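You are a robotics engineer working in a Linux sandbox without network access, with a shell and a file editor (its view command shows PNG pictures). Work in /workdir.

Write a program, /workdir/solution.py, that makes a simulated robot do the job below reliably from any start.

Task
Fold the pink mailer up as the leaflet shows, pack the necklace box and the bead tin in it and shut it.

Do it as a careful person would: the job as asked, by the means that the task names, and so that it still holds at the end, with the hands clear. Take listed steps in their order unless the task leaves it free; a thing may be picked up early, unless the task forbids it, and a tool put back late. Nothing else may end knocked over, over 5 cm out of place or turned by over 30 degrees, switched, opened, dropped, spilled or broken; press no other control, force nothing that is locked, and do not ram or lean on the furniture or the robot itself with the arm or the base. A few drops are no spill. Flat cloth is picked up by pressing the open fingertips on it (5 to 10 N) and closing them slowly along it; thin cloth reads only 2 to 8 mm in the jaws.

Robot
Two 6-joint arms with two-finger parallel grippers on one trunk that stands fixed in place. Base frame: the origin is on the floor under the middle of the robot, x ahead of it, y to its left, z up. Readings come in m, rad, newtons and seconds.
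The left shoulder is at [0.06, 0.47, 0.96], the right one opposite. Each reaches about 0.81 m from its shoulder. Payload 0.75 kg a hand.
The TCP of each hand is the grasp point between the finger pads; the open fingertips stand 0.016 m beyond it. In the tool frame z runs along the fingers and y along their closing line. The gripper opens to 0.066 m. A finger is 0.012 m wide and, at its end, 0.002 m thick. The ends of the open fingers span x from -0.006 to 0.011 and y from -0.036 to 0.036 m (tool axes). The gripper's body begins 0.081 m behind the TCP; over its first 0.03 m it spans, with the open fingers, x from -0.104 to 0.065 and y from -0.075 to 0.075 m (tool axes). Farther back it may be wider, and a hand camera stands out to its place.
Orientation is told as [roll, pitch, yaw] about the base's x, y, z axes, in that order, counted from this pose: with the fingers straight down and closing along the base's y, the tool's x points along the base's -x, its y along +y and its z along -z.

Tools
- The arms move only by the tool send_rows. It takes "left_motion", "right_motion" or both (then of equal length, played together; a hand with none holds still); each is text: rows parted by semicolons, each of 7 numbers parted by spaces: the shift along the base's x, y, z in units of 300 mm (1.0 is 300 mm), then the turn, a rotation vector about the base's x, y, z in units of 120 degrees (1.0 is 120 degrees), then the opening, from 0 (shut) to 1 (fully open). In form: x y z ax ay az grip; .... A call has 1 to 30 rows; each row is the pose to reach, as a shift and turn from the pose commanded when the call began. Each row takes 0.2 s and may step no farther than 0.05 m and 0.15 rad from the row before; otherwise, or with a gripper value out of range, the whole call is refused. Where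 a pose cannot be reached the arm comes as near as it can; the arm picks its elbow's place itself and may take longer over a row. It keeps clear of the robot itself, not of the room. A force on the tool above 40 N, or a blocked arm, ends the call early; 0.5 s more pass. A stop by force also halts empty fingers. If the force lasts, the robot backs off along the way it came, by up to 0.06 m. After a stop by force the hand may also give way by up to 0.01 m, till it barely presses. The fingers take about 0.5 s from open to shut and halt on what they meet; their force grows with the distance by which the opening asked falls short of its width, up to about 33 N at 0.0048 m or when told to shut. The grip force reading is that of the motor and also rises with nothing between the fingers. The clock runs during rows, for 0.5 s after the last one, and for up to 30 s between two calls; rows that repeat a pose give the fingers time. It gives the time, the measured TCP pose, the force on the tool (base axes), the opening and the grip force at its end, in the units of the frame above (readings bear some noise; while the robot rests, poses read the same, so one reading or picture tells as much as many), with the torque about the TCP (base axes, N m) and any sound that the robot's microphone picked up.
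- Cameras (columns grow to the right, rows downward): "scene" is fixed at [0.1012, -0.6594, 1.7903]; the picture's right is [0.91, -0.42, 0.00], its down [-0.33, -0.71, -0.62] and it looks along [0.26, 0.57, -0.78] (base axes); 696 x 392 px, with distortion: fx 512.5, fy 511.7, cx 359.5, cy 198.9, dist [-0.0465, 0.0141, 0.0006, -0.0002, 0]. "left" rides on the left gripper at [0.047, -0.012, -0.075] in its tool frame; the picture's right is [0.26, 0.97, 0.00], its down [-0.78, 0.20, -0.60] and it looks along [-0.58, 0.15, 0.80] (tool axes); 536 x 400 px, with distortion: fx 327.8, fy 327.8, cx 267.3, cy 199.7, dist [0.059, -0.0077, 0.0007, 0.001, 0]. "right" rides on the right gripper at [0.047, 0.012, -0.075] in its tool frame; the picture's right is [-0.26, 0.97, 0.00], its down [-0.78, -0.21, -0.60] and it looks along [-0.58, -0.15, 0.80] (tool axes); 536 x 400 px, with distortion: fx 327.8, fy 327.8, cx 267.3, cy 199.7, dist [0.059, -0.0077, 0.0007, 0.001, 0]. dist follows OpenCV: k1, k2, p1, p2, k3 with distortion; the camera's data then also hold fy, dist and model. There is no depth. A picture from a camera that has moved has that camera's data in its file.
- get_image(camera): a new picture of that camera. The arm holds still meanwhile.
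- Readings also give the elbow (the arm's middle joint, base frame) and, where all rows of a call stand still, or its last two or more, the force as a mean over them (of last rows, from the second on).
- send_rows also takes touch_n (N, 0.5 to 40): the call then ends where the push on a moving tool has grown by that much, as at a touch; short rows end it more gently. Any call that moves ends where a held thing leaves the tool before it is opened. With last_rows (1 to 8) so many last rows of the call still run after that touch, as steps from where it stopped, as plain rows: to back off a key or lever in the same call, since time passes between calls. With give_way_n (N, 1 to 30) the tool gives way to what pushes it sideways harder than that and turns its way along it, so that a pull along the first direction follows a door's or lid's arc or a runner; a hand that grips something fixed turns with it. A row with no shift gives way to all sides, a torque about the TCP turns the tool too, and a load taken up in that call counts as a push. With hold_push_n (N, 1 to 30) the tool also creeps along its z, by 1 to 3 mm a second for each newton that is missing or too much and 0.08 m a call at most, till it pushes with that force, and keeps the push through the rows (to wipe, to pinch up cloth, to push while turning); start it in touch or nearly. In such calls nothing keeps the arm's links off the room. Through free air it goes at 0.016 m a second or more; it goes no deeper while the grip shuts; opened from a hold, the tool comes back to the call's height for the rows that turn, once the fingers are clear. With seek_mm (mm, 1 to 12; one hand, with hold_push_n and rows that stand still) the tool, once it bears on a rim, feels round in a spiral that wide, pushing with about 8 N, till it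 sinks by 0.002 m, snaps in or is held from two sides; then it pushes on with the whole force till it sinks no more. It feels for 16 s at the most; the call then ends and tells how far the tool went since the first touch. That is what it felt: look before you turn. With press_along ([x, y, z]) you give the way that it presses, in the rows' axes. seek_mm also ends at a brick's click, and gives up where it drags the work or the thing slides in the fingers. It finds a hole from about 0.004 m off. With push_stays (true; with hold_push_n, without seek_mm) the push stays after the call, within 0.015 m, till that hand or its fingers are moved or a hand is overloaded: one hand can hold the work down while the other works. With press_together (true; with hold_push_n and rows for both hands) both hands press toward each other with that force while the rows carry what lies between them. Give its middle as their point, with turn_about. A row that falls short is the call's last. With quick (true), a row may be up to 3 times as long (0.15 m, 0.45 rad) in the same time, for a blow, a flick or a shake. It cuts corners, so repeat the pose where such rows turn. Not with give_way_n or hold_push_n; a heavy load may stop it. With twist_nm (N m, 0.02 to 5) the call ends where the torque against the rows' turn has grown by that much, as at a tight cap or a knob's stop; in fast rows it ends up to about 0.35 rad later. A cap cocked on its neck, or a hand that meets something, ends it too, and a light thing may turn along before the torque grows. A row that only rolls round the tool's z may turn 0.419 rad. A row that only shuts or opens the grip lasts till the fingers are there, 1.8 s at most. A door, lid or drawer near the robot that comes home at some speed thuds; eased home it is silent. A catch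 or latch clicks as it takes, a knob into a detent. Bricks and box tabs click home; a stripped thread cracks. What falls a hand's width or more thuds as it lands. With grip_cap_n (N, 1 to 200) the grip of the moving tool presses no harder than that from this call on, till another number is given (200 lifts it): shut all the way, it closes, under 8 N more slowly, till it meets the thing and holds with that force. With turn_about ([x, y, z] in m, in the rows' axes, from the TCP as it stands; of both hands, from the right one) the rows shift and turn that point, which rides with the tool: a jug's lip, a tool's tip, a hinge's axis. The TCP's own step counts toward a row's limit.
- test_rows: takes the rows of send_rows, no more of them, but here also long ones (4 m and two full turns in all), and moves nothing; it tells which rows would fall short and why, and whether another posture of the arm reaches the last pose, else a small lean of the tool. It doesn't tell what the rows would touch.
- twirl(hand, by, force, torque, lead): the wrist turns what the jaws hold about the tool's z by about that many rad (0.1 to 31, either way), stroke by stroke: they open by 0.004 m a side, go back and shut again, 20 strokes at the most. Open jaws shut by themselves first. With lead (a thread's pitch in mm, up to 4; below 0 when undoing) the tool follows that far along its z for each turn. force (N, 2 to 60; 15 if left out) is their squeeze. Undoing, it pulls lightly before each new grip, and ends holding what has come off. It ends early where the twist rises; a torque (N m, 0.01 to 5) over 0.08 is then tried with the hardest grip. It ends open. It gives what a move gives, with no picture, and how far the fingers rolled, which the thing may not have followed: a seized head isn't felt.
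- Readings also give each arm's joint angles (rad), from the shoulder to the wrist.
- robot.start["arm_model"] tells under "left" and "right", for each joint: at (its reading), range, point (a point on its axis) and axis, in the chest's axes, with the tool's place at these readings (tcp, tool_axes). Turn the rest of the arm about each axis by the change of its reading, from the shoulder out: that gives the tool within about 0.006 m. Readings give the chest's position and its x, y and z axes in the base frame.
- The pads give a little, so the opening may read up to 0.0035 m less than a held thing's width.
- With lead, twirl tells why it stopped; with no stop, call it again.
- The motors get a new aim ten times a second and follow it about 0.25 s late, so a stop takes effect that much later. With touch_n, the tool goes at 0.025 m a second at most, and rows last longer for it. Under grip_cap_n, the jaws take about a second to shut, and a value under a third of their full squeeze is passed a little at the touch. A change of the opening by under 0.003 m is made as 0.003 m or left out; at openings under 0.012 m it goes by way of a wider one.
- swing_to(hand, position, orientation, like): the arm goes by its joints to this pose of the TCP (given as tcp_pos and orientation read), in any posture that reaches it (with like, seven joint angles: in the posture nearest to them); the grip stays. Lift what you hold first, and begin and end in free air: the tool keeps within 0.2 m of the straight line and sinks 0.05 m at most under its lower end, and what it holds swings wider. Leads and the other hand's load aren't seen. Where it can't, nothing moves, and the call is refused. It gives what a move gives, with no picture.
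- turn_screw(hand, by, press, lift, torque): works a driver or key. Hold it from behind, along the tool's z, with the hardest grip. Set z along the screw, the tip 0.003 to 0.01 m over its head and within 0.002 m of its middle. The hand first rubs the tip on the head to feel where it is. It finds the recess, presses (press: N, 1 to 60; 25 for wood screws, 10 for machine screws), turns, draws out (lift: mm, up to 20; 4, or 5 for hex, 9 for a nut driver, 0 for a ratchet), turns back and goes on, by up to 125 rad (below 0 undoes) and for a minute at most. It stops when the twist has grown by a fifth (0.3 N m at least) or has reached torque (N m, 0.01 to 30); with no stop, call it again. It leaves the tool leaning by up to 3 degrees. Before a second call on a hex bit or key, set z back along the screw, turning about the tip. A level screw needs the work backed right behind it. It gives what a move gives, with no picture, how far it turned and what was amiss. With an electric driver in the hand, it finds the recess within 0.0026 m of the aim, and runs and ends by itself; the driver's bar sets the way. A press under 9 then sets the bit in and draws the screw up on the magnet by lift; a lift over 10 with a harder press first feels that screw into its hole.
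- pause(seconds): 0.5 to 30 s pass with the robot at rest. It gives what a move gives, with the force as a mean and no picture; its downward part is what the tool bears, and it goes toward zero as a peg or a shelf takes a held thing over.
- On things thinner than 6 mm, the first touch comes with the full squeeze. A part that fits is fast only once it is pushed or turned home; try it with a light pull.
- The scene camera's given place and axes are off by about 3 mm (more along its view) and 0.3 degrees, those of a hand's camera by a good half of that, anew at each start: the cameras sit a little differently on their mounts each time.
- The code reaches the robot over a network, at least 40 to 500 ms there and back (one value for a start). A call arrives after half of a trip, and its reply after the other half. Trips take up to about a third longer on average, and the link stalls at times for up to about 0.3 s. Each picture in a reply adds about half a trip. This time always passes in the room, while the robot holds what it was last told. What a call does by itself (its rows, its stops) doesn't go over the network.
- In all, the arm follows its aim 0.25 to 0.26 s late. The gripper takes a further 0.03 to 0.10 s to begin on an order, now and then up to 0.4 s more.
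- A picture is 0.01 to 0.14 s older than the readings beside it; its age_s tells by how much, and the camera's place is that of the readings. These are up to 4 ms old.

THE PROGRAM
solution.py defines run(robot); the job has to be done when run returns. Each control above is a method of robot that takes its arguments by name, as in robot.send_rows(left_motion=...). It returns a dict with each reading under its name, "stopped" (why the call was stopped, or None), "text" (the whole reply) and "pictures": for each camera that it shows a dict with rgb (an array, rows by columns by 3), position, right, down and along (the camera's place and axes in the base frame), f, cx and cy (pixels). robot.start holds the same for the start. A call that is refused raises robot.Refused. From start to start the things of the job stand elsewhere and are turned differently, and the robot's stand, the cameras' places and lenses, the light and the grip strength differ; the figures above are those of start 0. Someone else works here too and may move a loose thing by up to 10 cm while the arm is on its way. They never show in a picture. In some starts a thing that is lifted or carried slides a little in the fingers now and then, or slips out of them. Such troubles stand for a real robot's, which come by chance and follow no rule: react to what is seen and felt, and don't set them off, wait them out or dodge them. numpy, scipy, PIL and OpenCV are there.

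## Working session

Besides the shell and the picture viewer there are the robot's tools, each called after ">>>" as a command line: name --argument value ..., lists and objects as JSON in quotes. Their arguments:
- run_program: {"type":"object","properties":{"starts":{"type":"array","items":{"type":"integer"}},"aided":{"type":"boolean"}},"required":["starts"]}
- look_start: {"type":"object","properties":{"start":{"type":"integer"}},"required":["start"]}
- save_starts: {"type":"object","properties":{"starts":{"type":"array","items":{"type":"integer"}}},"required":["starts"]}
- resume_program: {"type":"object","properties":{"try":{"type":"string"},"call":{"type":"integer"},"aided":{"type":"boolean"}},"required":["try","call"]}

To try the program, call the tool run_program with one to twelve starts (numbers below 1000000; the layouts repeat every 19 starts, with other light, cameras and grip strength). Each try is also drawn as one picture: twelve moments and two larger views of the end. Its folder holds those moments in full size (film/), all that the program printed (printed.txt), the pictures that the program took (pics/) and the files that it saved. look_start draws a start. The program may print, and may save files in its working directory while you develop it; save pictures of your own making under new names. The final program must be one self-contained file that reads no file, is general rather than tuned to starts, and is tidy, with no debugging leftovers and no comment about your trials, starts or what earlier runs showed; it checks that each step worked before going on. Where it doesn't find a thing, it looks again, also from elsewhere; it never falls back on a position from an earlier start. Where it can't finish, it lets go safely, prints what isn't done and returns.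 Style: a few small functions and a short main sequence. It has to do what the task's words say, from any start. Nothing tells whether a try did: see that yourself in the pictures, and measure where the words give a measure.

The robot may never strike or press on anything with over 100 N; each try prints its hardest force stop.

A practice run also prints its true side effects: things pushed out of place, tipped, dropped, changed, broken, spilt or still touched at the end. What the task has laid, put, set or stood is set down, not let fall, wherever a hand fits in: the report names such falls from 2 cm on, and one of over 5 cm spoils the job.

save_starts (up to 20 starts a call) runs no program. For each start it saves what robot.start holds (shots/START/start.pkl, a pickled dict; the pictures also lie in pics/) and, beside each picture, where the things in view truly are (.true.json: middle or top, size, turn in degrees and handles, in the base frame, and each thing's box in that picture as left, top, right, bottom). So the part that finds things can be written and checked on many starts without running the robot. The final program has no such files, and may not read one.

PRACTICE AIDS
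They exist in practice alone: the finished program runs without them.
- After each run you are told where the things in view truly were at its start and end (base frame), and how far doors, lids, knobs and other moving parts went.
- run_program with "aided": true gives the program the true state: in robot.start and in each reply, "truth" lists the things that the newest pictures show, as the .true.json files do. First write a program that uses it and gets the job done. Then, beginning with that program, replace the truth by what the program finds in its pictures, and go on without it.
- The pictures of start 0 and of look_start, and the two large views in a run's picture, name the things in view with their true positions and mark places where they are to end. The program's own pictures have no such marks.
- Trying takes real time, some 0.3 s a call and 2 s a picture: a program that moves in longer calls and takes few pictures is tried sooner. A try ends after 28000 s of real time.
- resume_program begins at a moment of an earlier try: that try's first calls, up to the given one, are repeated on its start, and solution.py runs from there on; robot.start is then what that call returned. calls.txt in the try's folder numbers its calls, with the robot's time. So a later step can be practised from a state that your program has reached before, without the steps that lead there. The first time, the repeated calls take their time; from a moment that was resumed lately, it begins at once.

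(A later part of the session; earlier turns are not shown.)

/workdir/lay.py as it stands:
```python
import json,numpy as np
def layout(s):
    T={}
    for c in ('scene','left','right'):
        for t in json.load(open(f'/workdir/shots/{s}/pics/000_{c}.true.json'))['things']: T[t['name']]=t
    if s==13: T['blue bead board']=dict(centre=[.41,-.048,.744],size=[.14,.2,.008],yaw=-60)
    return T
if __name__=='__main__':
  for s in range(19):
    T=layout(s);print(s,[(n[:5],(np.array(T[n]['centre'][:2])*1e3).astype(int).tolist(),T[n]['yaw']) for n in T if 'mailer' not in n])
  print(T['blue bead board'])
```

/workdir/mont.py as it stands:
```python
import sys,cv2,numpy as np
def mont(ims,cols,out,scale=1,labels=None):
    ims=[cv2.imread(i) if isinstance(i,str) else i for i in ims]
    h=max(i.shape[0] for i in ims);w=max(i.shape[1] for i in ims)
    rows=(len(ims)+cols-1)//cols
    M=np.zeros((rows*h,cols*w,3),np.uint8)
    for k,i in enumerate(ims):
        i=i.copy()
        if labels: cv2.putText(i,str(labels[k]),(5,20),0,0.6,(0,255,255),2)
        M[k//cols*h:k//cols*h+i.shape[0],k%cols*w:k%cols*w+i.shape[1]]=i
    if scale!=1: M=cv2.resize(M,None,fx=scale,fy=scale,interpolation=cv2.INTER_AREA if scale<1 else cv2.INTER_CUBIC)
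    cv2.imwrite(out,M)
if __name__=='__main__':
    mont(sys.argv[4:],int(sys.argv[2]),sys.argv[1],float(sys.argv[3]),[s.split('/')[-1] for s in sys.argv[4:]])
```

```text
truly, at the start (base frame, m): pink mailer middle [0.372, 0.179, 0.741], turned -81.0 degrees; necklace box middle [0.436, -0.223, 0.758], turned 153.0 degrees; pink mailer inside top [0.376, 0.179, 0.743], turned -81.0 degrees; bead tin middle [0.489, -0.134, 0.757], turned -31.0 degrees; pink mailer right inner wall middle [0.402, -0.018, 0.741], turned to 0.0 degrees (shut 90.0, open 0.0); blue bead board middle [0.456, -0.188, 0.744], turned 149.0 degrees; pink mailer right wall top middle [0.397, 0.016, 0.741], turned to 0.0 degrees (shut 90.0, open 0.0); pink mailer right front ear middle [0.3, 0.044, 0.741], turned to -0.0 degrees (shut 90.0, open 0.0); pink mailer right outer wall middle [0.392, 0.05, 0.741], turned to 0.0 degrees (shut 90.0, open 0.0); pink mailer front wall middle [0.281, 0.165, 0.741], turned to 0.0 degrees (shut 90.0, open 0.0); pink mailer right back ear middle [0.481, 0.071, 0.741], turned to 0.0 degrees (shut 90.0, open 0.0); pink mailer left front ear middle [0.263, 0.286, 0.741], turned to -0.0 degrees (shut 90.0, open 0.0); pink mailer back wall middle [0.464, 0.193, 0.741], turned to -0.0 degrees (shut 90.0, open 0.0); pink mailer left outer wall middle [0.353, 0.307, 0.741], turned to 0.0 degrees (shut 90.0, open 0.0); pink mailer left wall top middle [0.348, 0.342, 0.741], turned to 0.0 degrees (shut 90.0, open 0.0); pink mailer left back ear middle [0.445, 0.314, 0.741], turned to 0.0 degrees (shut 90.0, open 0.0)
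truly, at the end (base frame, m): blue bead board middle [0.457, -0.188, 0.744], turned 149.0 degrees; pink mailer right wall top middle [0.363, -0.009, 0.805], turned to 86.7 degrees (shut 90.0, open 0.0); pink mailer right outer wall middle [0.364, -0.012, 0.773], turned to 89.6 degrees (shut 90.0, open 0.0); pink mailer left wall top middle [0.297, 0.17, 0.804], turned to 91.5 degrees (shut 90.0, open 0.0); pink mailer right inner wall middle [0.361, -0.005, 0.774], turned to 92.6 degrees (shut 90.0, open 0.0); pink mailer right lid wing middle [0.36, 0.0, 0.779], turned to 92.8 degrees (shut 90.0, open 0.0); pink mailer left outer wall middle [0.296, 0.174, 0.773], turned to 89.6 degrees (shut 90.0, open 0.0); pink mailer left inner wall middle [0.299, 0.167, 0.773], turned to 87.8 degrees (shut 90.0, open 0.0); pink mailer left lid wing middle [0.301, 0.162, 0.779], turned to 92.7 degrees (shut 90.0, open 0.0); pink mailer front wall middle [0.272, 0.06, 0.773], turned to 89.2 degrees (shut 90.0, open 0.0); pink mailer tuck flap middle [0.275, 0.061, 0.772], turned to 88.6 degrees (shut 90.0, open 0.0); pink mailer lid middle [0.33, 0.081, 0.802], turned to 91.0 degrees (shut 90.0, open 0.0); pink mailer back wall middle [0.387, 0.102, 0.773], turned to 91.2 degrees (shut 90.0, open 0.0); teal t-shirt middle [0.68, -0.287, 0.772], its own corners (two of the hem, then the upper outer ends) [[0.684, -0.366, 0.741], [0.676, -0.294, 0.741], [0.778, -0.238, 0.741], [0.603, -0.342, 0.741]], the middle of its top edge [0.702, -0.203, 0.745], 20% lying open
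truly, parts that move: pink mailer right inner wall turns from 90 (shut) to 0 (open) degrees: 0 at the start, 0 to 107.4 on the way, 92.6 at the end; pink mailer right wall top turns from 90 (shut) to 0 (open) degrees: 0 at the start, -0.2 to 99.1 on the way, 86.7 at the end; pink mailer right front ear turns from 90 (shut) to 0 (open) degrees: -0 at the start, -44.7 to 148.2 on the way, 89.5 at the end; pink mailer right outer wall turns from 90 (shut) to 0 (open) degrees: 0 at the start, -4.9 to 90.4 on the way, 89.6 at the end; pink mailer front wall turns from 90 (shut) to 0 (open) degrees: 0 at the start, -0.7 to 152.4 on the way, 89.2 at the end; pink mailer right back ear turns from 90 (shut) to 0 (open) degrees: 0 at the start, -21 to 158.7 on the way, 89.6 at the end; pink mailer left front ear turns from 90 (shut) to 0 (open) degrees: -0 at the start, -52.6 to 139 on the way, 89.5 at the end; pink mailer back wall turns from 90 (shut) to 0 (open) degrees: -0 at the start, -0.1 to 145.1 on the way, 91.2 at the end
The mailer is folded, packed and shut.

start 922096: the program ran to its end; ended at 2233 s after 1019 calls; force stops 0; side effects: none; picture: runs/080_start922096/film.png
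truly, at the start (base frame, m): pink mailer middle [0.361, 0.229, 0.741], turned -63.0 degrees; necklace box middle [0.309, -0.244, 0.758], turned 180.0 degrees; pink mailer inside top [0.364, 0.231, 0.743], turned -63.0 degrees; bead tin middle [0.317, -0.14, 0.757], turned -4.0 degrees; blue bead board middle [0.312, -0.204, 0.744], turned 176.0 degrees; pink mailer right front ear middle [0.336, 0.079, 0.741], turned to -0.0 degrees (shut 90.0, open 0.0); pink mailer right inner wall middle [0.453, 0.053, 0.741], turned to 0.0 degrees (shut 90.0, open 0.0); pink mailer right wall top middle [0.437, 0.083, 0.741], turned to 0.0 degrees (shut 90.0, open 0.0); pink mailer right outer wall middle [0.421, 0.114, 0.741], turned to 0.0 degrees (shut 90.0, open 0.0); pink mailer front wall middle [0.279, 0.187, 0.741], turned to 0.0 degrees (shut 90.0, open 0.0); pink mailer back wall middle [0.443, 0.272, 0.741], turned to -0.0 degrees (shut 90.0, open 0.0); pink mailer left outer wall middle [0.301, 0.345, 0.741], turned to 0.0 degrees (shut 90.0, open 0.0); pink mailer left front ear middle [0.223, 0.296, 0.741], turned to -0.0 degrees (shut 90.0, open 0.0); pink mailer left back ear middle [0.386, 0.38, 0.741], turned to 0.0 degrees (shut 90.0, open 0.0); pink mailer left wall top middle [0.285, 0.376, 0.741], turned to 0.0 degrees (shut 90.0, open 0.0); pink mailer right back ear middle [0.499, 0.163, 0.741], turned to 0.0 degrees (shut 90.0, open 0.0)
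truly, at the end (base frame, m): pink mailer middle [0.32, 0.08, 0.741], turned -69.0 degrees; blue bead board middle [0.312, -0.204, 0.744], turned 176.0 degrees; pink mailer right wall top middle [0.354, -0.009, 0.805], turned to 89.2 degrees (shut 90.0, open 0.0); pink mailer right outer wall middle [0.355, -0.012, 0.773], turned to 89.6 degrees (shut 90.0, open 0.0); pink mailer left wall top middle [0.285, 0.168, 0.805], turned to 88.7 degrees (shut 90.0, open 0.0); pink mailer right lid wing middle [0.352, -0.002, 0.779], turned to 89.1 degrees (shut 90.0, open 0.0); pink mailer right inner wall middle [0.353, -0.005, 0.774], turned to 90.1 degrees (shut 90.0, open 0.0); pink mailer left back ear middle [0.316, 0.18, 0.771], turned to 89.6 degrees (shut 90.0, open 0.0); pink mailer left outer wall middle [0.284, 0.171, 0.773], turned to 89.6 degrees (shut 90.0, open 0.0); pink mailer left lid wing middle [0.289, 0.16, 0.779], turned to 93.2 degrees (shut 90.0, open 0.0); pink mailer front wall middle [0.262, 0.057, 0.773], turned to 89.2 degrees (shut 90.0, open 0.0); pink mailer tuck flap middle [0.265, 0.058, 0.772], turned to 88.6 degrees (shut 90.0, open 0.0); pink mailer lid middle [0.32, 0.08, 0.802], turned to 91.0 degrees (shut 90.0, open 0.0); pink mailer back wall middle [0.376, 0.102, 0.773], turned to 91.2 degrees (shut 90.0, open 0.0); teal t-shirt middle [0.63, -0.287, 0.772], its own corners (two of the hem, then the upper outer ends) [[0.634, -0.366, 0.741], [0.626, -0.294, 0.741], [0.728, -0.238, 0.741], [0.553, -0.342, 0.741]], the middle of its top edge [0.652, -0.203, 0.745], 20% lying open
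truly, parts that move: pink mailer right front ear turns from 90 (shut) to 0 (open) degrees: -0 at the start, -48.3 to 155.9 on the way, 89.5 at the end; pink mailer right inner wall turns from 90 (shut) to 0 (open) degrees: 0 at the start, 0 to 106.8 on the way, 90.1 at the end; pink mailer right wall top turns from 90 (shut) to 0 (open) degrees: 0 at the start, -0.3 to 98.2 on the way, 89.2 at the end; pink mailer right outer wall turns from 90 (shut) to 0 (open) degrees: 0 at the start, -5.1 to 90.4 on the way, 89.6 at the end; pink mailer front wall turns from 90 (shut) to 0 (open) degrees: 0 at the start, -0.5 to 153.3 on the way, 89.2 at the end; pink mailer back wall turns from 90 (shut) to 0 (open) degrees: -0 at the start, -0.5 to 144.7 on the way, 91.2 at the end; pink mailer left outer wall turns from 90 (shut) to 0 (open) degrees: 0 at the start, -0.6 to 90.5 on the way, 89.6 at the end; pink mailer left front ear turns from 90 (shut) to 0 (open) degrees: -0 at the start, -54.4 to 162.5 on the way, 89.5 at the end
The mailer is folded, packed and shut.

start 178562: the program ran to its end; ended at 2104 s after 912 calls; force stops 0; side effects: none; picture: runs/080_start178562/film.png
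truly, at the start (base frame, m): pink mailer middle [0.366, 0.199, 0.741], turned -75.0 degrees; necklace box middle [0.47, -0.211, 0.758], turned -78.0 degrees; pink mailer inside top [0.37, 0.2, 0.743], turned -75.0 degrees; bead tin middle [0.367, -0.226, 0.757], turned 98.0 degrees; pink mailer right inner wall middle [0.418, 0.007, 0.741], turned to 0.0 degrees (shut 90.0, open 0.0); pink mailer right front ear middle [0.31, 0.057, 0.741], turned to -0.0 degrees (shut 90.0, open 0.0); pink mailer right wall top middle [0.409, 0.04, 0.741], turned to 0.0 degrees (shut 90.0, open 0.0); pink mailer front wall middle [0.276, 0.174, 0.741], turned to 0.0 degrees (shut 90.0, open 0.0); pink mailer back wall middle [0.456, 0.223, 0.741], turned to -0.0 degrees (shut 90.0, open 0.0); pink mailer left outer wall middle [0.331, 0.324, 0.741], turned to 0.0 degrees (shut 90.0, open 0.0); pink mailer right outer wall middle [0.4, 0.073, 0.741], turned to 0.0 degrees (shut 90.0, open 0.0); blue bead board middle [0.43, -0.217, 0.744], turned -82.0 degrees; pink mailer left front ear middle [0.245, 0.293, 0.741], turned to -0.0 degrees (shut 90.0, open 0.0); pink mailer left back ear middle [0.422, 0.341, 0.741], turned to 0.0 degrees (shut 90.0, open 0.0); pink mailer left wall top middle [0.322, 0.358, 0.741], turned to 0.0 degrees (shut 90.0, open 0.0); pink mailer right back ear middle [0.486, 0.105, 0.741], turned to 0.0 degrees (shut 90.0, open 0.0)
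truly, at the end (base frame, m): blue bead board middle [0.43, -0.217, 0.744], turned -82.0 degrees; pink mailer right wall top middle [0.345, -0.005, 0.805], turned to 86.5 degrees (shut 90.0, open 0.0); pink mailer right outer wall middle [0.346, -0.008, 0.773], turned to 89.6 degrees (shut 90.0, open 0.0); pink mailer right inner wall middle [0.344, -0.002, 0.774], turned to 92.8 degrees (shut 90.0, open 0.0); pink mailer right lid wing middle [0.342, 0.004, 0.779], turned to 92.8 degrees (shut 90.0, open 0.0); pink mailer left wall top middle [0.272, 0.171, 0.805], turned to 88.9 degrees (shut 90.0, open 0.0); pink mailer left outer wall middle [0.27, 0.174, 0.773], turned to 89.6 degrees (shut 90.0, open 0.0); pink mailer left lid wing middle [0.275, 0.163, 0.779], turned to 91.4 degrees (shut 90.0, open 0.0); pink mailer left front ear middle [0.24, 0.157, 0.772], turned to 89.5 degrees (shut 90.0, open 0.0); pink mailer front wall middle [0.251, 0.059, 0.773], turned to 89.2 degrees (shut 90.0, open 0.0); pink mailer tuck flap middle [0.254, 0.06, 0.772], turned to 88.6 degrees (shut 90.0, open 0.0); pink mailer lid middle [0.309, 0.083, 0.802], turned to 91.0 degrees (shut 90.0, open 0.0); pink mailer back wall middle [0.364, 0.106, 0.773], turned to 91.2 degrees (shut 90.0, open 0.0); teal t-shirt middle [0.68, -0.337, 0.772], its own corners (two of the hem, then the upper outer ends) [[0.684, -0.416, 0.741], [0.676, -0.344, 0.741], [0.778, -0.288, 0.741], [0.603, -0.392, 0.741]], the middle of its top edge [0.702, -0.253, 0.745], 20% lying open
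truly, parts that move: pink mailer right inner wall turns from 90 (shut) to 0 (open) degrees: 0 at the start, 0 to 106.5 on the way, 92.8 at the end; pink mailer right front ear turns from 90 (shut) to 0 (open) degrees: -0 at the start, -42.3 to 148 on the way, 89.5 at the end; pink mailer right wall top turns from 90 (shut) to 0 (open) degrees: 0 at the start, -0.2 to 98.8 on the way, 86.5 at the end; pink mailer front wall turns from 90 (shut) to 0 (open) degrees: 0 at the start, -0.4 to 151.7 on the way, 89.2 at the end; pink mailer back wall turns from 90 (shut) to 0 (open) degrees: -0 at the start, -0.1 to 146.4 on the way, 91.2 at the end; pink mailer left outer wall turns from 90 (shut) to 0 (open) degrees: 0 at the start, -0.5 to 90.4 on the way, 89.6 at the end; pink mailer right outer wall turns from 90 (shut) to 0 (open) degrees: 0 at the start, -5.7 to 90.4 on the way, 89.6 at the end; pink mailer left front ear turns from 90 (shut) to 0 (open) degrees: -0 at the start, -54.7 to 135 on the way, 89.5 at the end
The mailer is folded, packed and shut.

start 309316: the program ran to its end; ended at 2179 s after 1043 calls; force stops 0; side effects: none; picture: runs/080_start309316/film.png
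truly, at the start (base frame, m): pink mailer middle [0.445, 0.271, 0.741], turned -69.0 degrees; necklace box middle [0.559, -0.135, 0.758], turned -74.0 degrees; pink mailer inside top [0.449, 0.273, 0.743], turned -69.0 degrees; bead tin middle [0.457, -0.157, 0.757], turned 102.0 degrees; pink mailer back wall middle [0.533, 0.304, 0.741], turned to -0.0 degrees (shut 90.0, open 0.0); pink mailer left outer wall middle [0.4, 0.393, 0.741], turned to 0.0 degrees (shut 90.0, open 0.0); pink mailer front wall middle [0.359, 0.239, 0.741], turned to 0.0 degrees (shut 90.0, open 0.0); pink mailer left back ear middle [0.488, 0.418, 0.741], turned to 0.0 degrees (shut 90.0, open 0.0); pink mailer left wall top middle [0.387, 0.426, 0.741], turned to 0.0 degrees (shut 90.0, open 0.0); pink mailer left front ear middle [0.316, 0.354, 0.741], turned to -0.0 degrees (shut 90.0, open 0.0); pink mailer right outer wall middle [0.491, 0.15, 0.741], turned to 0.0 degrees (shut 90.0, open 0.0); pink mailer left inner wall middle [0.375, 0.458, 0.741], turned to 0.0 degrees (shut 90.0, open 0.0); pink mailer right back ear middle [0.574, 0.189, 0.741], turned to 0.0 degrees (shut 90.0, open 0.0); pink mailer lid middle [0.618, 0.336, 0.741], turned to -0.0 degrees (shut 90.0, open 0.0); pink mailer right front ear middle [0.403, 0.125, 0.741], turned to -0.0 degrees (shut 90.0, open 0.0); pink mailer left lid wing middle [0.58, 0.44, 0.741], turned to 0.0 degrees (shut 90.0, open 0.0)
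truly, at the end (base frame, m): pink mailer middle [0.328, 0.08, 0.741], turned -70.0 degrees; pink mailer right wall top middle [0.361, -0.01, 0.804], turned to 90.9 degrees (shut 90.0, open 0.0); pink mailer right outer wall middle [0.362, -0.013, 0.773], turned to 89.6 degrees (shut 90.0, open 0.0); pink mailer right lid wing middle [0.358, -0.002, 0.779], turned to 89.0 degrees (shut 90.0, open 0.0); pink mailer right inner wall middle [0.36, -0.006, 0.773], turned to 88.4 degrees (shut 90.0, open 0.0); pink mailer left wall top middle [0.296, 0.169, 0.804], turned to 92.2 degrees (shut 90.0, open 0.0); blue bead board middle [0.522, -0.164, 0.744], turned -69.0 degrees; pink mailer left outer wall middle [0.295, 0.172, 0.773], turned to 89.6 degrees (shut 90.0, open 0.0); pink mailer left inner wall middle [0.297, 0.166, 0.773], turned to 87.2 degrees (shut 90.0, open 0.0); pink mailer left lid wing middle [0.299, 0.16, 0.779], turned to 92.7 degrees (shut 90.0, open 0.0); pink mailer front wall middle [0.27, 0.058, 0.773], turned to 89.2 degrees (shut 90.0, open 0.0); pink mailer tuck flap middle [0.273, 0.06, 0.772], turned to 88.6 degrees (shut 90.0, open 0.0); pink mailer lid middle [0.329, 0.08, 0.802], turned to 91.0 degrees (shut 90.0, open 0.0); pink mailer back wall middle [0.386, 0.1, 0.773], turned to 91.2 degrees (shut 90.0, open 0.0)
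truly, parts that move: pink mailer back wall turns from 90 (shut) to 0 (open) degrees: -0 at the start, -0.6 to 146.7 on the way, 91.2 at the end; pink mailer left outer wall turns from 90 (shut) to 0 (open) degrees: 0 at the start, -0.7 to 90.5 on the way, 89.6 at the end; pink mailer front wall turns from 90 (shut) to 0 (open) degrees: 0 at the start, -0.2 to 148.9 on the way, 89.2 at the end; pink mailer left back ear turns from 90 (shut) to 0 (open) degrees: 0 at the start, -51.8 to 150.8 on the way, 89.6 at the end; pink mailer left wall top turns from 90 (shut) to 0 (open) degrees: 0 at the start, 0 to 97.2 on the way, 92.2 at the end; pink mailer left front ear turns from 90 (shut) to 0 (open) degrees: -0 at the start, -51.8 to 139.4 on the way, 89.5 at the end; pink mailer right outer wall turns from 90 (shut) to 0 (open) degrees: 0 at the start, -5 to 90.4 on the way, 89.6 at the end; pink mailer left inner wall turns from 90 (shut) to 0 (open) degrees: 0 at the start, 0 to 110.3 on the way, 87.2 at the end
The mailer is folded, packed and shut.
```

```bash
cd /workdir; cp main.py old/main_080.py; ls runs/080_start925906 runs/080_start925906/film; ls runs/080_start925906/pics | tail -5; grep -n -i "stop\|force" runs/080_start925906/calls.txt | cut -c1-260 | head; cat items.py | head -40
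```

```text
runs/080_start925906:
calls.txt
film
film.png
pics
printed.txt
solution.py

runs/080_start925906/film:
00_0s.png
01_58s.png
02_114s.png
03_184s.png
04_301s.png
05_491s.png
06_755s.png
07_936s.png
08_1154s.png
09_1420s.png
10_1761s.png
11_2142s.png
975_right.png
979_right.json
979_right.png
997_right.json
997_right.png
"""items.py glob: true places of the packed things in the mailer's frame, at each notice"""
from harness import *
import sys
for d in sorted(glob.glob('runs/'+sys.argv[1])):
    out=[]
    for k in('s6','s7'):
        try: st=pickle.load(open(f'{d}/st_{k}.pkl','rb'))
        except OSError: continue
        r=st['rec'];M=on_table(*r['place'])
        out+=[k]+[f"{n[-3:]}{X[:2,3].round()}"+(f"{(np.degrees(np.arctan2(X[1,0],X[0,0]))+90)%180-90:.0f}" if n==BOX else '')+'?'*(r['when']['M']-r['when'][n]>25) for n in(BOX,TIN) for X in [inv(M)@r['things'][n]]]
    if out: print(d[5:],*out)
```

View /workdir/runs/080_start889631/film.png

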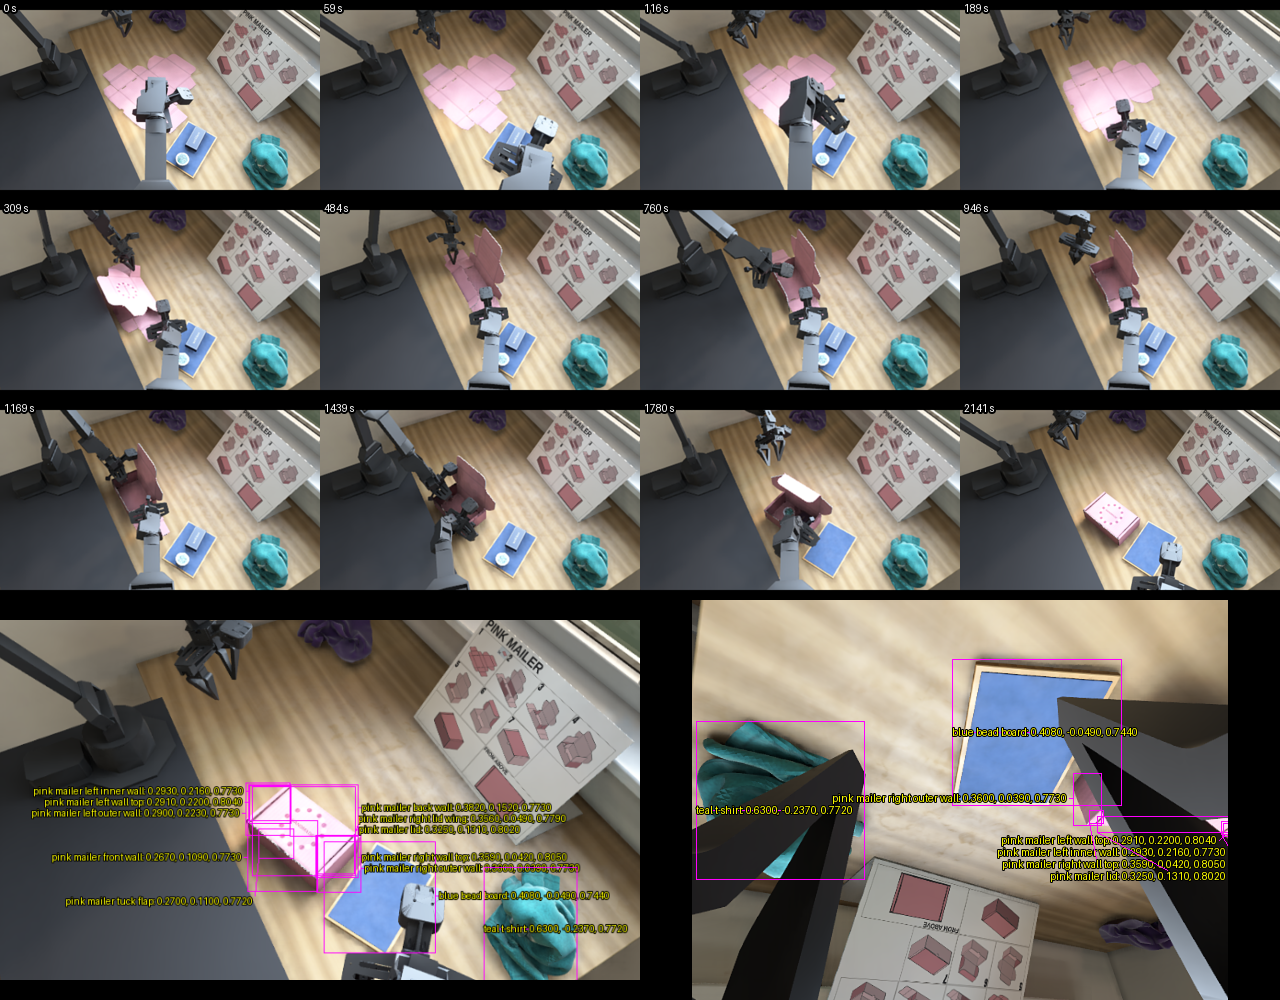

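```bash
cd /workdir; sed -n 1,3p runs/080_start925906/calls.txt | cut -c1-300; grep -n "grip_cap_n" runs/080_start925906/calls.txt | cut -c1-40 | tail -12; ls runs/080_start925906/pics/*.png | sed 's/.*\///' | tr '\n' ' '
```

```text
1 1.7 s swing_to
2 2.8 s swing_to
3 2.9 s get_image
000_left.png 000_right.png 000_scene.png 003_left.png 009_left.png 015_left.png 020_left.png 026_left.png 033_left.png 042_right.png 050_right.png 058_right.png 064_right.png 067_right.png 072_right.png 075_right.png 080_left.png 092_left.png 095_right.png 1002_right.png 1018_right.png 1023_right.png 102_left.png 1032_left.png 1036_left.png 1041_left.png 1055_left.png 1060_left.png 139_left.png 170_left.png 175_left.png 182_left.png 191_left.png 194_right.png 205_left.png 246_left.png 273_left.png 276_left.png 294_left.png 298_left.png 316_left.png 321_left.png 337_left.png 342_left.png 358_left.png 361_left.png 377_left.png 382_left.png 399_left.png 401_left.png 418_left.png 422_left.png 457_left.png 475_left.png 501_left.png 507_left.png 526_left.png 551_right.png 555_right.png 572_right.png 586_right.png 590_right.png 606_right.png 624_right.png 629_right.png 647_right.png 650_right.png 687_right.png 706_right.png 719_right.png 723_right.png 743_right.png 748_right.png 770_right.png 775_right.png 786_right.png 789_right.png 794_right.png 816_right.png 820_right.png 822_right.png 827_right.png 854_right.png 858_right.png 863_right.png 873_left.png 879_left.png 901_left.png 906_left.png 923_left.png 929_left.png 951_left.png 954_left.png 964_left.png 975_right.png 979_right.png 997_right.png 
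```

```bash
cd /workdir; cat > endcheck.py <<'E'
"""endcheck.py run: per start, the last right-hand picture of the packing step and the last film frame"""
import glob,sys,os,re
from mont import mont
F=[];L=[]
for d in sorted(glob.glob(f'runs/{sys.argv[1]}_start*')):
    P=sorted((int(os.path.basename(p).split('_')[0]),p) for p in glob.glob(d+'/pics/*.png'))
    runs=[];
    for n,p in P:
        s='right' in p
        if runs and runs[-1][0]==s: runs[-1][1].append(p)
        else: runs.append([s,[p]])
    big=max((r for r in runs if r[0]),key=lambda r:len(r[1]))[1]
    F+=[big[-2],sorted(glob.glob(d+'/film/*.png'))[-1]];L+=[d[14:]+' '+os.path.basename(big[-2]),d[14:]+' end']
mont(F[::2],4,'v/in.png',0.6,L[::2]); mont(F[1::2],4,'v/end.png',0.55,L[1::2])
E
python3 endcheck.py 080
```

```text
(no output)
```

View /workdir/v/in.png

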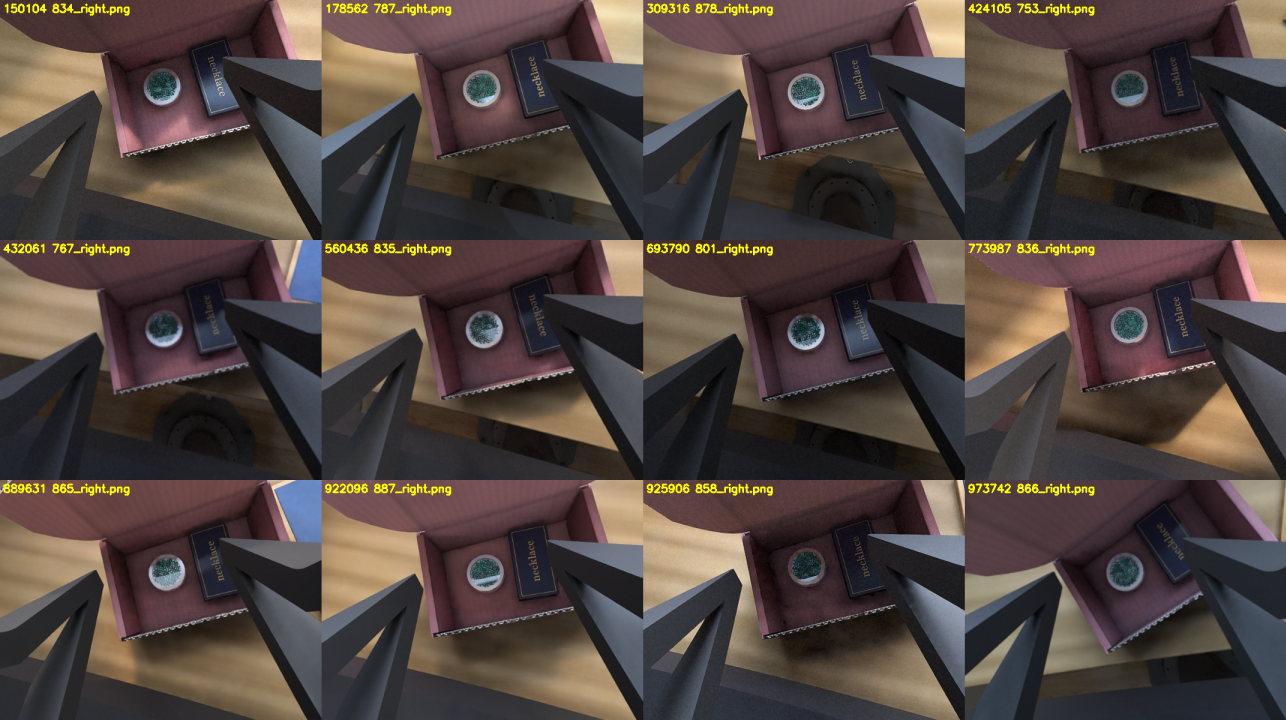

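View /workdir/v/end.png

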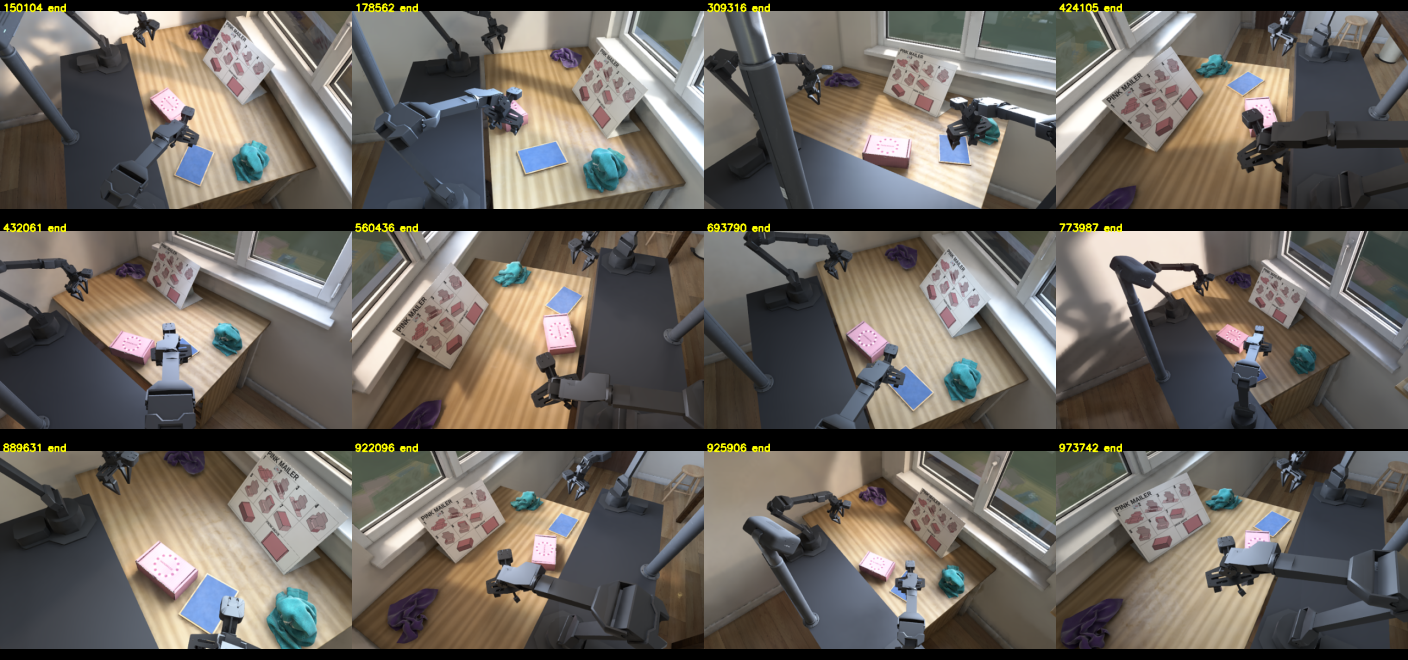

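```bash
cd /workdir; cat moved.py; python3 moved.py '07[5-9]*' 2>&1 | cut -c1-250 | tail -30; sed -n 1,200p harness.py | cut -c1-220 | head -90
```

```text
"""moved.py glob: when the board and the things truly moved"""
from harness import *
import sys
for d in sorted(glob.glob('runs/'+sys.argv[1])):
    last={};out=[]
    f=open(d+'/calls.pkl','rb')
    while 1:
        try:n,name,kw,r=pickle.load(f)
        except Exception:break
        if name!='get_image': continue
        for t in r.get('truth',[]):
            k=t['name']
            if k in(BOX,TIN,'blue bead board','teal t-shirt'):
                p=np.r_[np.array(t['centre'][:2])*1e3,t.get('yaw',0)]
                if k in last and np.abs((p-last[k][1]+180)%360-180).max()>2.5 and (np.linalg.norm((p-last[k][1])[:2])<120 and last[k][1][1]<0): out.append(f"{k.split()[-1]} #{last[k][0]}-{n} {(p-last[k][1]).round()}")
                last[k]=(n,p)
    if out: print(d[5:],'; '.join(out))
075_start1 box #94-103 [  0. -13.   9.]; tin #94-103 [ -1. -27.   9.]; board #76-109 [  0. -19.   9.]
075_start15 box #95-107 [ -2. -11.   7.]; tin #95-107 [  2. -23.   7.]; board #90-107 [  0. -15.   7.]
076_start20 box #89-99 [ -2. -15.  11.]; tin #89-99 [ -3. -34.  11.]; board #66-99 [ -2. -22.  11.]; box #101-111 [-1. -3.  3.]; tin #101-111 [ 0. -7.  2.]; board #101-115 [-1. -4.  3.]
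076_start32 tin #853-894 [2. 9. 4.]
076_start34 box #62-72 [ -2. -10.   7.]; tin #62-72 [  2. -22.   7.]; board #57-72 [ -1. -14.   7.]
Traceback (most recent call last):
  File "/workdir/moved.py", line 6, in <module>
    f=open(d+'/calls.pkl','rb')
FileNotFoundError: [Errno 2] No such file or directory: 'runs/077_start23/calls.pkl'
"""Development harness: runs main.py with logging against the truth, saved states and optional truth override."""
import sys,os,pickle,time,traceback,shutil,glob,copy
import numpy as np
import main as m
from main import *
np.set_printoptions(precision=1,suppress=True,linewidth=220)
NAME={'back wall':'back','front wall':'front','lid':'lid','tuck flap':'flap'}
for a in('left','right'): NAME.update({f'{a} {x}':f'{a}_{y}' for x,y in(('back ear','back_ear'),('front ear','front_ear'),('outer wall','outer'),('wall top','top'),('inner wall','inner'),('lid wing','wing'))})
def sh(n): return n.replace('left_','L').replace('right_','R').replace('front_ear','fe').replace('back_ear','be').replace('outer','o').replace('inner','i').replace('top','t').replace('wing','w')
OUT=None
def log(*a):
    print(*a,file=OUT,flush=True)
class Rec:
    def __init__(s,robot):
        s.r=robot;s.start=robot.start;s.n=0;s.t=0;s.fold={};s.when={};s.place=None;s.things={};s.tilt=0;s.f=open('calls.pkl','wb');s.take(robot.start)
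    def take(s,r):
        s.t=r.get('time',s.t)
        if not r.get('pictures'): return
        for t in r.get('truth',[]):
            n=t['name']
            if n=='pink mailer': s.place=np.array([t['centre'][0]*1e3,t['centre'][1]*1e3,(t['yaw']+270)%360-180]);s.tilt=t['tilt'];s.when['M']=s.n
            elif n[12:] in NAME: s.fold[NAME[n[12:]]]=t['now'];s.when[NAME[n[12:]]]=s.n
            elif n in(BOX,TIN,'blue bead board'):
                k=BOARD if 'board' in n else n;s.things[k]=on_table(t['centre'][0]*1e3,t['centre'][1]*1e3,t['yaw']+90,t['foot_top_z'][0]*1e3-TABLE);s.when[k]=s.n
    def __getattr__(s,name):
        if name=='Refused': return s.r.Refused
        def call(**kw):
            s.n+=1;r=getattr(s.r,name)(**kw);s.take(r)
            pickle.dump((s.n,name,kw,{k:v for k,v in r.items() if k not in('pictures','text')}),s.f);s.f.flush()
            ex=[l[:150] for l in r.get('text','').split('\n') if l and not l.startswith(('time','left_','right_','chest','left joints','right joints','stops so','truth'))]
            if ex and name!='get_image': log('   !!',s.n,ex)
            return r
        return call
def pack_view(v): return dict(side=v.arm.side,mount=v.arm.mount,lens=v.lens,q=v.q,sight=v.sight>.5)
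class Obj: pass
def unpack_view(d):
    v=m.View.__new__(m.View);v.arm=Obj();v.arm.side=d['side'];v.arm.mount=d['mount'];v.lens=d['lens'];v.q=d['q'];v.sight=d['sight'].astype('f4');v.prepare();return v
def records(pattern,kind=None):
    for d in sorted(glob.glob(f'/workdir/runs/{pattern}/views.pkl') or glob.glob(f'/workdir/runs/{pattern}*/views.pkl')):
        f=open(d,'rb')
        while 1:
            try: r=pickle.load(f)
            except EOFError: break
            r['run']=d.split('/')[-2]
            if kind in(None,r['kind']): yield r
def save(w,name):
    r=w.robot;d={k:v for k,v in w.__dict__.items() if k not in('robot','left','right','arm')}
    pickle.dump(dict(w=d,rec={k:getattr(r,k) for k in('n','fold','when','place','things')},**{a.name:{k:v for k,v in a.__dict__.items() if k not in('robot','other')} for a in(w.left,w.right)}),open(f'st_{name}.pkl','wb')
def load(robot,run,name):
    d=pickle.load(open(sorted(glob.glob(f'/workdir/runs/{run}*/st_{name}.pkl'),key=len)[0],'rb'));w=m.Bench.__new__(m.Bench);w.locked=set();w.__dict__.update(d['w']);w.robot=robot;robot.__dict__.update(d['rec'])
    for n in('left','right'):
        a=m.Arm.__new__(m.Arm);a.adrift=True;a.__dict__.update(d[n]);a.robot=robot;setattr(w,n,a)
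    w.left.other,w.right.other=w.right,w.left;w.arm={LEFT:w.left,RIGHT:w.right}
    for s in(1,-1):
        if w.arm[s].clicks and 'locked' not in d['w']: w.lock([*strip_fold(s,0,0),'front','back',ear_of(1,s),ear_of(-1,s)])
    return w
FIX=[]
def hook(override,scene):
    vf=open('views.pkl','wb');measure,notice=m.Bench.measure,m.Bench.notice
    def my_measure(w,views,names=(),*a,**k):
        r=w.robot;rec=dict(kind='mailer',n=r.n,state=w.state,names=names,a=a,k=k,trim=w.trim,trim_cov=w.trim_cov,views=[pack_view(v) for v in views],extra={q:copy.copy(getattr(w,q,None)) for q in('locked','things')})
        n0=getattr(views[0],'n',r.n);t=time.process_time();out=measure(w,views,names,*a,**k);t=time.process_time()-t
        if r.place is not None:
            if scene and any(r.when.get(c,-1)<n0 for c in['M',*names]): r.get_image(camera='scene')
            fresh=[c for c in CREASES if r.when.get(c,-1)>=n0];rec.update(place=r.place.copy(),fold=dict(r.fold),fresh=fresh,tilt=r.tilt,got=w.state)
            e=w.place-r.place;bad=[c for c in fresh if abs(w.fold[c]-r.fold[c])>(6 if c in names and c[-3:]!='top' and c[-5:]!='inner' else 15)];far=np.abs(e).max()>10
            show=[c for c in CREASES if c in names and len(names)<9 or c in bad]
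            log(f'   see #{r.n} {views[0].arm.name[0]}{len(views)} M{r.place[0]:.0f},{r.place[1]:.0f},{r.place[2]:.0f}'+(f' tilt{r.tilt}' if r.tilt else '')+(f' plan{(rec["state"][:3]-r.place).round()}' if np.abs(rec['st
            if out and (far or bad): FIX.append(r.n)
            if override and out:
                if far: w.place=r.place.copy()
                w.fold.update({c:r.fold[c] for c in bad})
        else: log(f'   see #{r.n} {w.place}',' '.join(f'{sh(c)}:{w.fold[c]:.0f}' for c in names),getattr(w,'note',''))
        pickle.dump(rec,vf);vf.flush();save(w,r.n);return out
    def my_notice(w,view,name,centre,radius):
        r=w.robot;rec=dict(kind='thing',n=r.n,view=pack_view(view),name=name,centre=centre,radius=radius,trim=w.trim,true=r.things.get(name),M=w.M);pickle.dump(rec,vf);vf.flush()
        ok,hint=notice(w,view,name,centre,radius);T=r.things.get(name)
        log(f'   spot #{r.n} {name} {ok}',T[:3,3] if T is not None else '',*([w.things[name][:3,3]-T[:3,3],round((np.degrees(turn_between(T,w.things[name])[2])+90)%180-90)] if ok and T is not None else []))
        return ok,hint
    m.Bench.measure,m.Bench.notice=my_measure,my_notice
    cal=m.Bench.calibrate
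    def my_cal(w,views):
        r=w.robot;rec=dict(kind='calib',n=r.n,state=w.state,trim=w.trim,trim_cov=w.trim_cov,views=[pack_view(v) for v in views],place=r.place);pickle.dump(rec,vf);vf.flush()
        out=cal(w,views);log(f'   calib #{r.n} {out} M{r.place} e{w.place-r.place if r.place is not None else w.place}');return out
    m.Bench.calibrate=my_cal
    touched=m.Bench.touched
    def my_touched(w,arm,h): log(f'   touch {arm.name} miss {TABLE+h-arm.tip()[2]:.1f}');touched(w,arm,h)
    m.Bench.touched=my_touched
    init=m.View.__init__
    def my_init(v,arm,*a,**k): init(v,arm,*a,**k);v.n=arm.robot.n
```

View /workdir/runs/080_start309316/film.png

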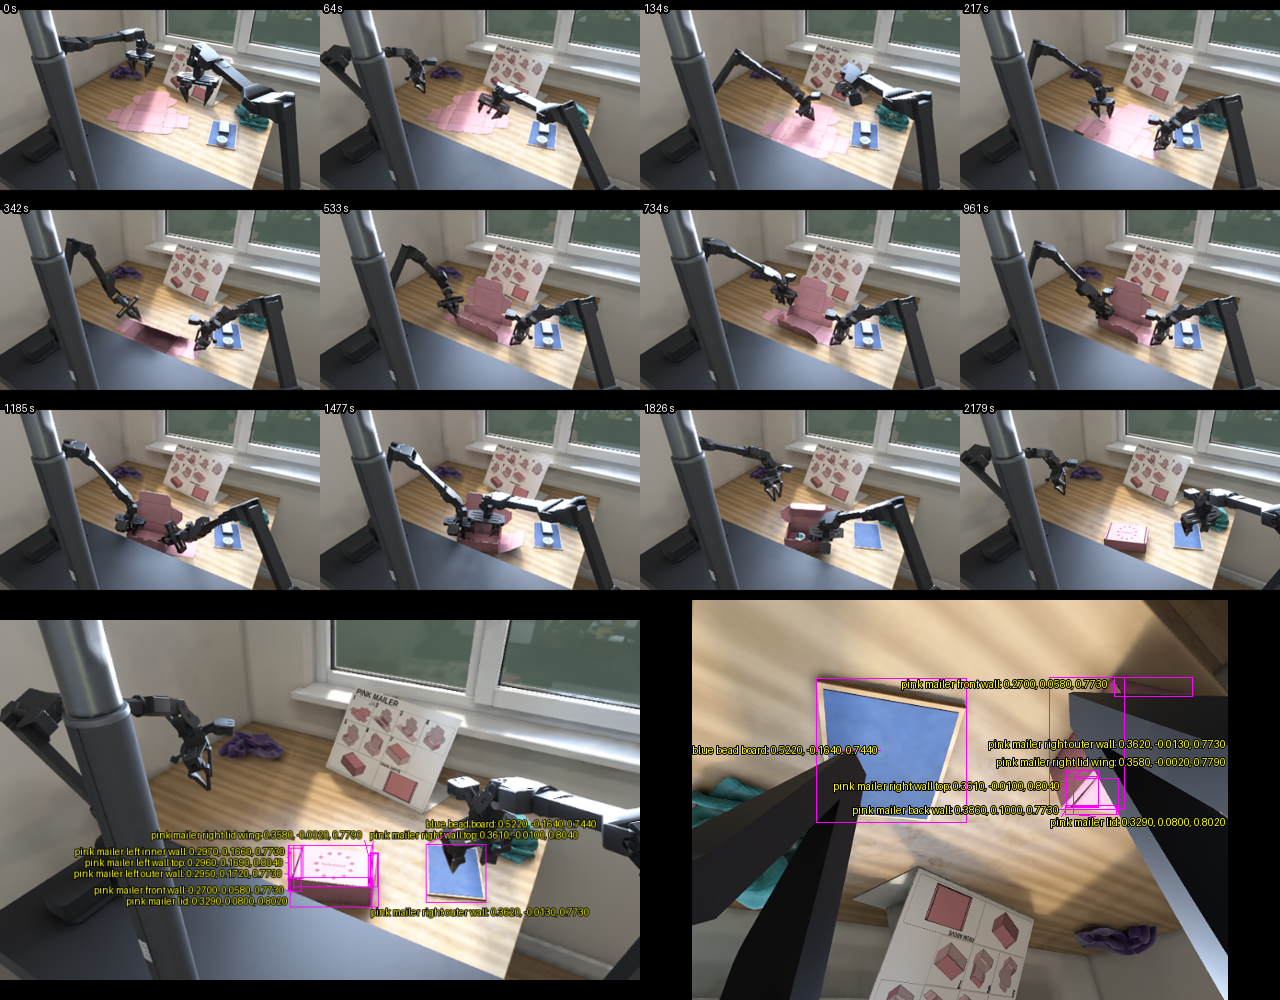

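```bash
cd /workdir; grep -n "see #" runs/078_start53/dev.txt | head -8 | cut -c1-200; sed -i 's/    f=open(d+.\/calls.pkl.,.rb.)/    if not os.path.exists(d+"\/calls.pkl"): continue\n    f=open(d+"\/calls.pkl","rb")/' moved.py; python3 moved.py '07[89]*' 2>&1 | cut -c1-250 | tail; sed -n 1,60p dry.py | cut -c1-240
```

```text
9:   see #79 l1 M355,110,8 plan[-36. -14.  -8.] e[-7.2 -3.1  0.1]  
11:   see #93 l1 M327,150,2 plan[-6.  5. -1.] e[-7.3 -3.  -0.1]  
14:   see #106 l1 M328,152,2 plan[-8. -5. -0.] e[-6.9 -4.1 -0.1]  
17:   see #138 l1 M330,150,1 plan[-9. -2.  1.] e[-5.3 -3.4  0.2] Lbe:17(17) 
18:   see #168 l2 M332,151,1 plan[-7. -4.  0.] e[-6.6 -2.9 -0.2] back:87(87) Lbe:4(4) Rbe:-13(-14) 
22:   see #182 l1 M414,182,-2 plan[ 5.  8. -1.] e[-7.7 -3.4  0.3]  
24:   see #194 l1 M434,170,-3 plan[-9. -4. -0.] e[-6.7 -3.6 -0.2]  
27:   see #207 l1 M436,173,-3 plan[-9. -7. -0.] e[-6.8 -4.5 -0.3]  
078_start35 box #697-714 [6. 3. 0.]
078_start39 box #98-106 [  0. -14.  10.]; tin #98-106 [  0. -29.   9.]; board #81-109 [  0. -20.  10.]
078_start47 box #608-629 [-2.  0.  3.]
078_start53 box #68-79 [-1. -9.  6.]; tin #68-79 [  2. -20.   6.]; board #63-79 [  0. -14.   6.]
079_start41 tin #756-776 [17. 10.  2.]
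079_start43 box #715-732 [-6. 69. 41.]
079_start45 box #848-873 [-39. 111.  -2.]
079_start46 box #774-794 [ 10.  80. 124.]
079_start72 box #60-70 [-2. -7.  5.]; tin #60-70 [  1. -15.   5.]; board #55-70 [ -1. -10.   5.]; box #760-780 [-84.  26.  -1.]; tin #791-821 [-4. -3.  1.]; tin #824-845 [-40.  79.  36.]
"""Dry run on an ideal robot: finds bugs, unreachable poses and near misses."""
import sys,os,pickle,inspect,time,traceback
import main as m
from main import *
from lay import layout
np.set_printoptions(precision=1,suppress=True,linewidth=220)
def stack(): return [f.function for f in inspect.stack(0)]
class Fake:
    Refused=KeyError
    def __init__(s,d):
        s.start=d;s.st={k:v for k,v in d.items() if k!='pictures'};s.n=0;s.t=0;s.warn={};s.sent={}
    def put(s,name,T,grip):
        side=1 if name=='left' else -1;q=joints_for(side,T);q=q+sag(q)-getattr(s.w,name).load;T=forward(side,q)
        s.st.update({name+'_tcp_pos':T[:3,3]/1e3,name+'_orientation':Rotation.from_matrix(T[:3,:3]@DOWN_TOOL).as_euler('xyz'),name+'_joint angles':np.insert(q,2,0),name+'_elbow':(shoulder(side)+rot(-side*q[0]*UP)@rot(q[1]*ACROSS)@UPPER_ARM)
        if grip is not None:
            S=stack();g=grip*66
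            if grip==0: g=50 if 'pack_once' in S else 8.5 if 'pinch_wall' in S or 'carry' in S else 2
            s.st[name+'_finger_gap']=g/1e3
    def reply(s,text=''): s.n+=1;return {**s.st,'stopped':None,'text':text}
    def note(s,what,v):
        S=[f for f in stack() if f in m.__dict__ and f not in('run','repeat') or f in('travel','look')][::-1];k=(what,'/'.join(S[1:4]));s.warn[k]=min(s.warn.get(k,99),round(float(v),2))
    def swing_to(s,hand,position,orientation,like):
        T=s.sent[hand]=frame(Rotation.from_euler('xyz',orientation).as_matrix()@DOWN_TOOL,np.array(position)*1e3);s.put(hand,T,None);return s.reply()
    def send_rows(s,**k):
        name='left' if 'left_motion' in k else 'right';A=s.sent[name];a=getattr(s.w,name);Ts=[]
        for row in k[name+'_motion'].split(';'):
            x=np.array(row.split(),float);Ts.append(frame(rot(x[3:6]*np.radians(120))@A[:3,:3],A[:3,3]+x[:3]*300));s.t+=.2
        s.t+=.8;s.sent[name]=Ts[-1];Ts=np.array(Ts);q=joints_for(a.side,Ts)
        if slack(q).min()<0: s.note(name[0]+' slack q%d'%np.minimum(q-Q_LOW,Q_HIGH-q).min(0).argmin(),slack(q).min())
        b=body_room(Ts,np.vstack(a.other.parts())).min()
        if b<4: s.note(name[0]+' body',b)
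        if 'travel' in stack():
            b=min(clearance(Ts,s.w.obstacles(a),a.gap).min(),99)
            if b<5: s.note(name[0]+' travel',b)
        s.put(name,Ts[-1],x[6]);return s.reply('click' if 'roll_in' in stack() else '')
    def pause(s,seconds): s.t+=seconds;return s.reply()
    def get_image(s,camera):
        a=getattr(s.w,camera);C=a.read@a.mount
        return {**s.reply(),'pictures':{camera:{**s.start['pictures'][camera],'position':C[:3,3]/1e3,'right':C[:3,0],'down':C[:3,1],'along':C[:3,2]}}}
if os.environ.get('V'):
    ez=m.easiest
    def easiest(arm,make_way,options,points,gap=0,dislike=lambda *o:0):
        o=ez(arm,make_way,options,points,gap,dislike);T=poses_of(make_way(*o))
        print('  ',[f for f in stack() if f in m.__dict__][1],arm.name,o,'cost %.0f+%.0f slack %.2f body %.0f stand %.0f finger %.0f'%(way_cost(arm,make_way(*o),points,gap),dislike(*o),slack(joints_for(arm.side,T)).min(),body_room(T,points)
    m.easiest=easiest
def dry(s):
    d=pickle.load(open(f'/workdir/shots/{s}/start.pkl','rb'));L=layout(s);r=Fake(d);w=r.w=Bench(r)
    P=lambda t,z:on_table(t['centre'][0]*1e3,t['centre'][1]*1e3,t['yaw']+90,z);T={BOX:P(L[BOX],8),TIN:P(L[TIN],8)};T[BOARD]=on_table(*(.61*T[BOX][:2,3]+.39*T[TIN][:2,3]),L[TIN]['yaw']+90)
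    def measure(w,views,names=(),*a,**k):
        if 'survey' in stack(): t=L['pink mailer'];w.place=np.array([t['centre'][0]*1e3,t['centre'][1]*1e3,t['yaw']+90])
        if 'raise_end_wall' in stack() and w.fold['front']>80: w.fold.update(front=82,left_front_ear=-20)
        w.fold={k:np.float64(v) for k,v in w.fold.items()};return True
    Bench.touched=lambda *a:0
    Bench.arrive=lambda w,arm,T,grip:(w.travel(arm,T,grip),True)[1]
    def notice(w,v,name,*a): w.things.setdefault(name,T[name]);return True,T[name][:2,3]
    Bench.measure,Bench.calibrate,Bench.notice=measure,measure,notice;t=time.time();res='ok';places=[]
    try:
        for name,f in STEPS: f(w);places.append(w.place.round().astype(int).tolist())
        clear_hands(w)
    except Unfinished as e: res=f'FAIL {name} {e}'
```

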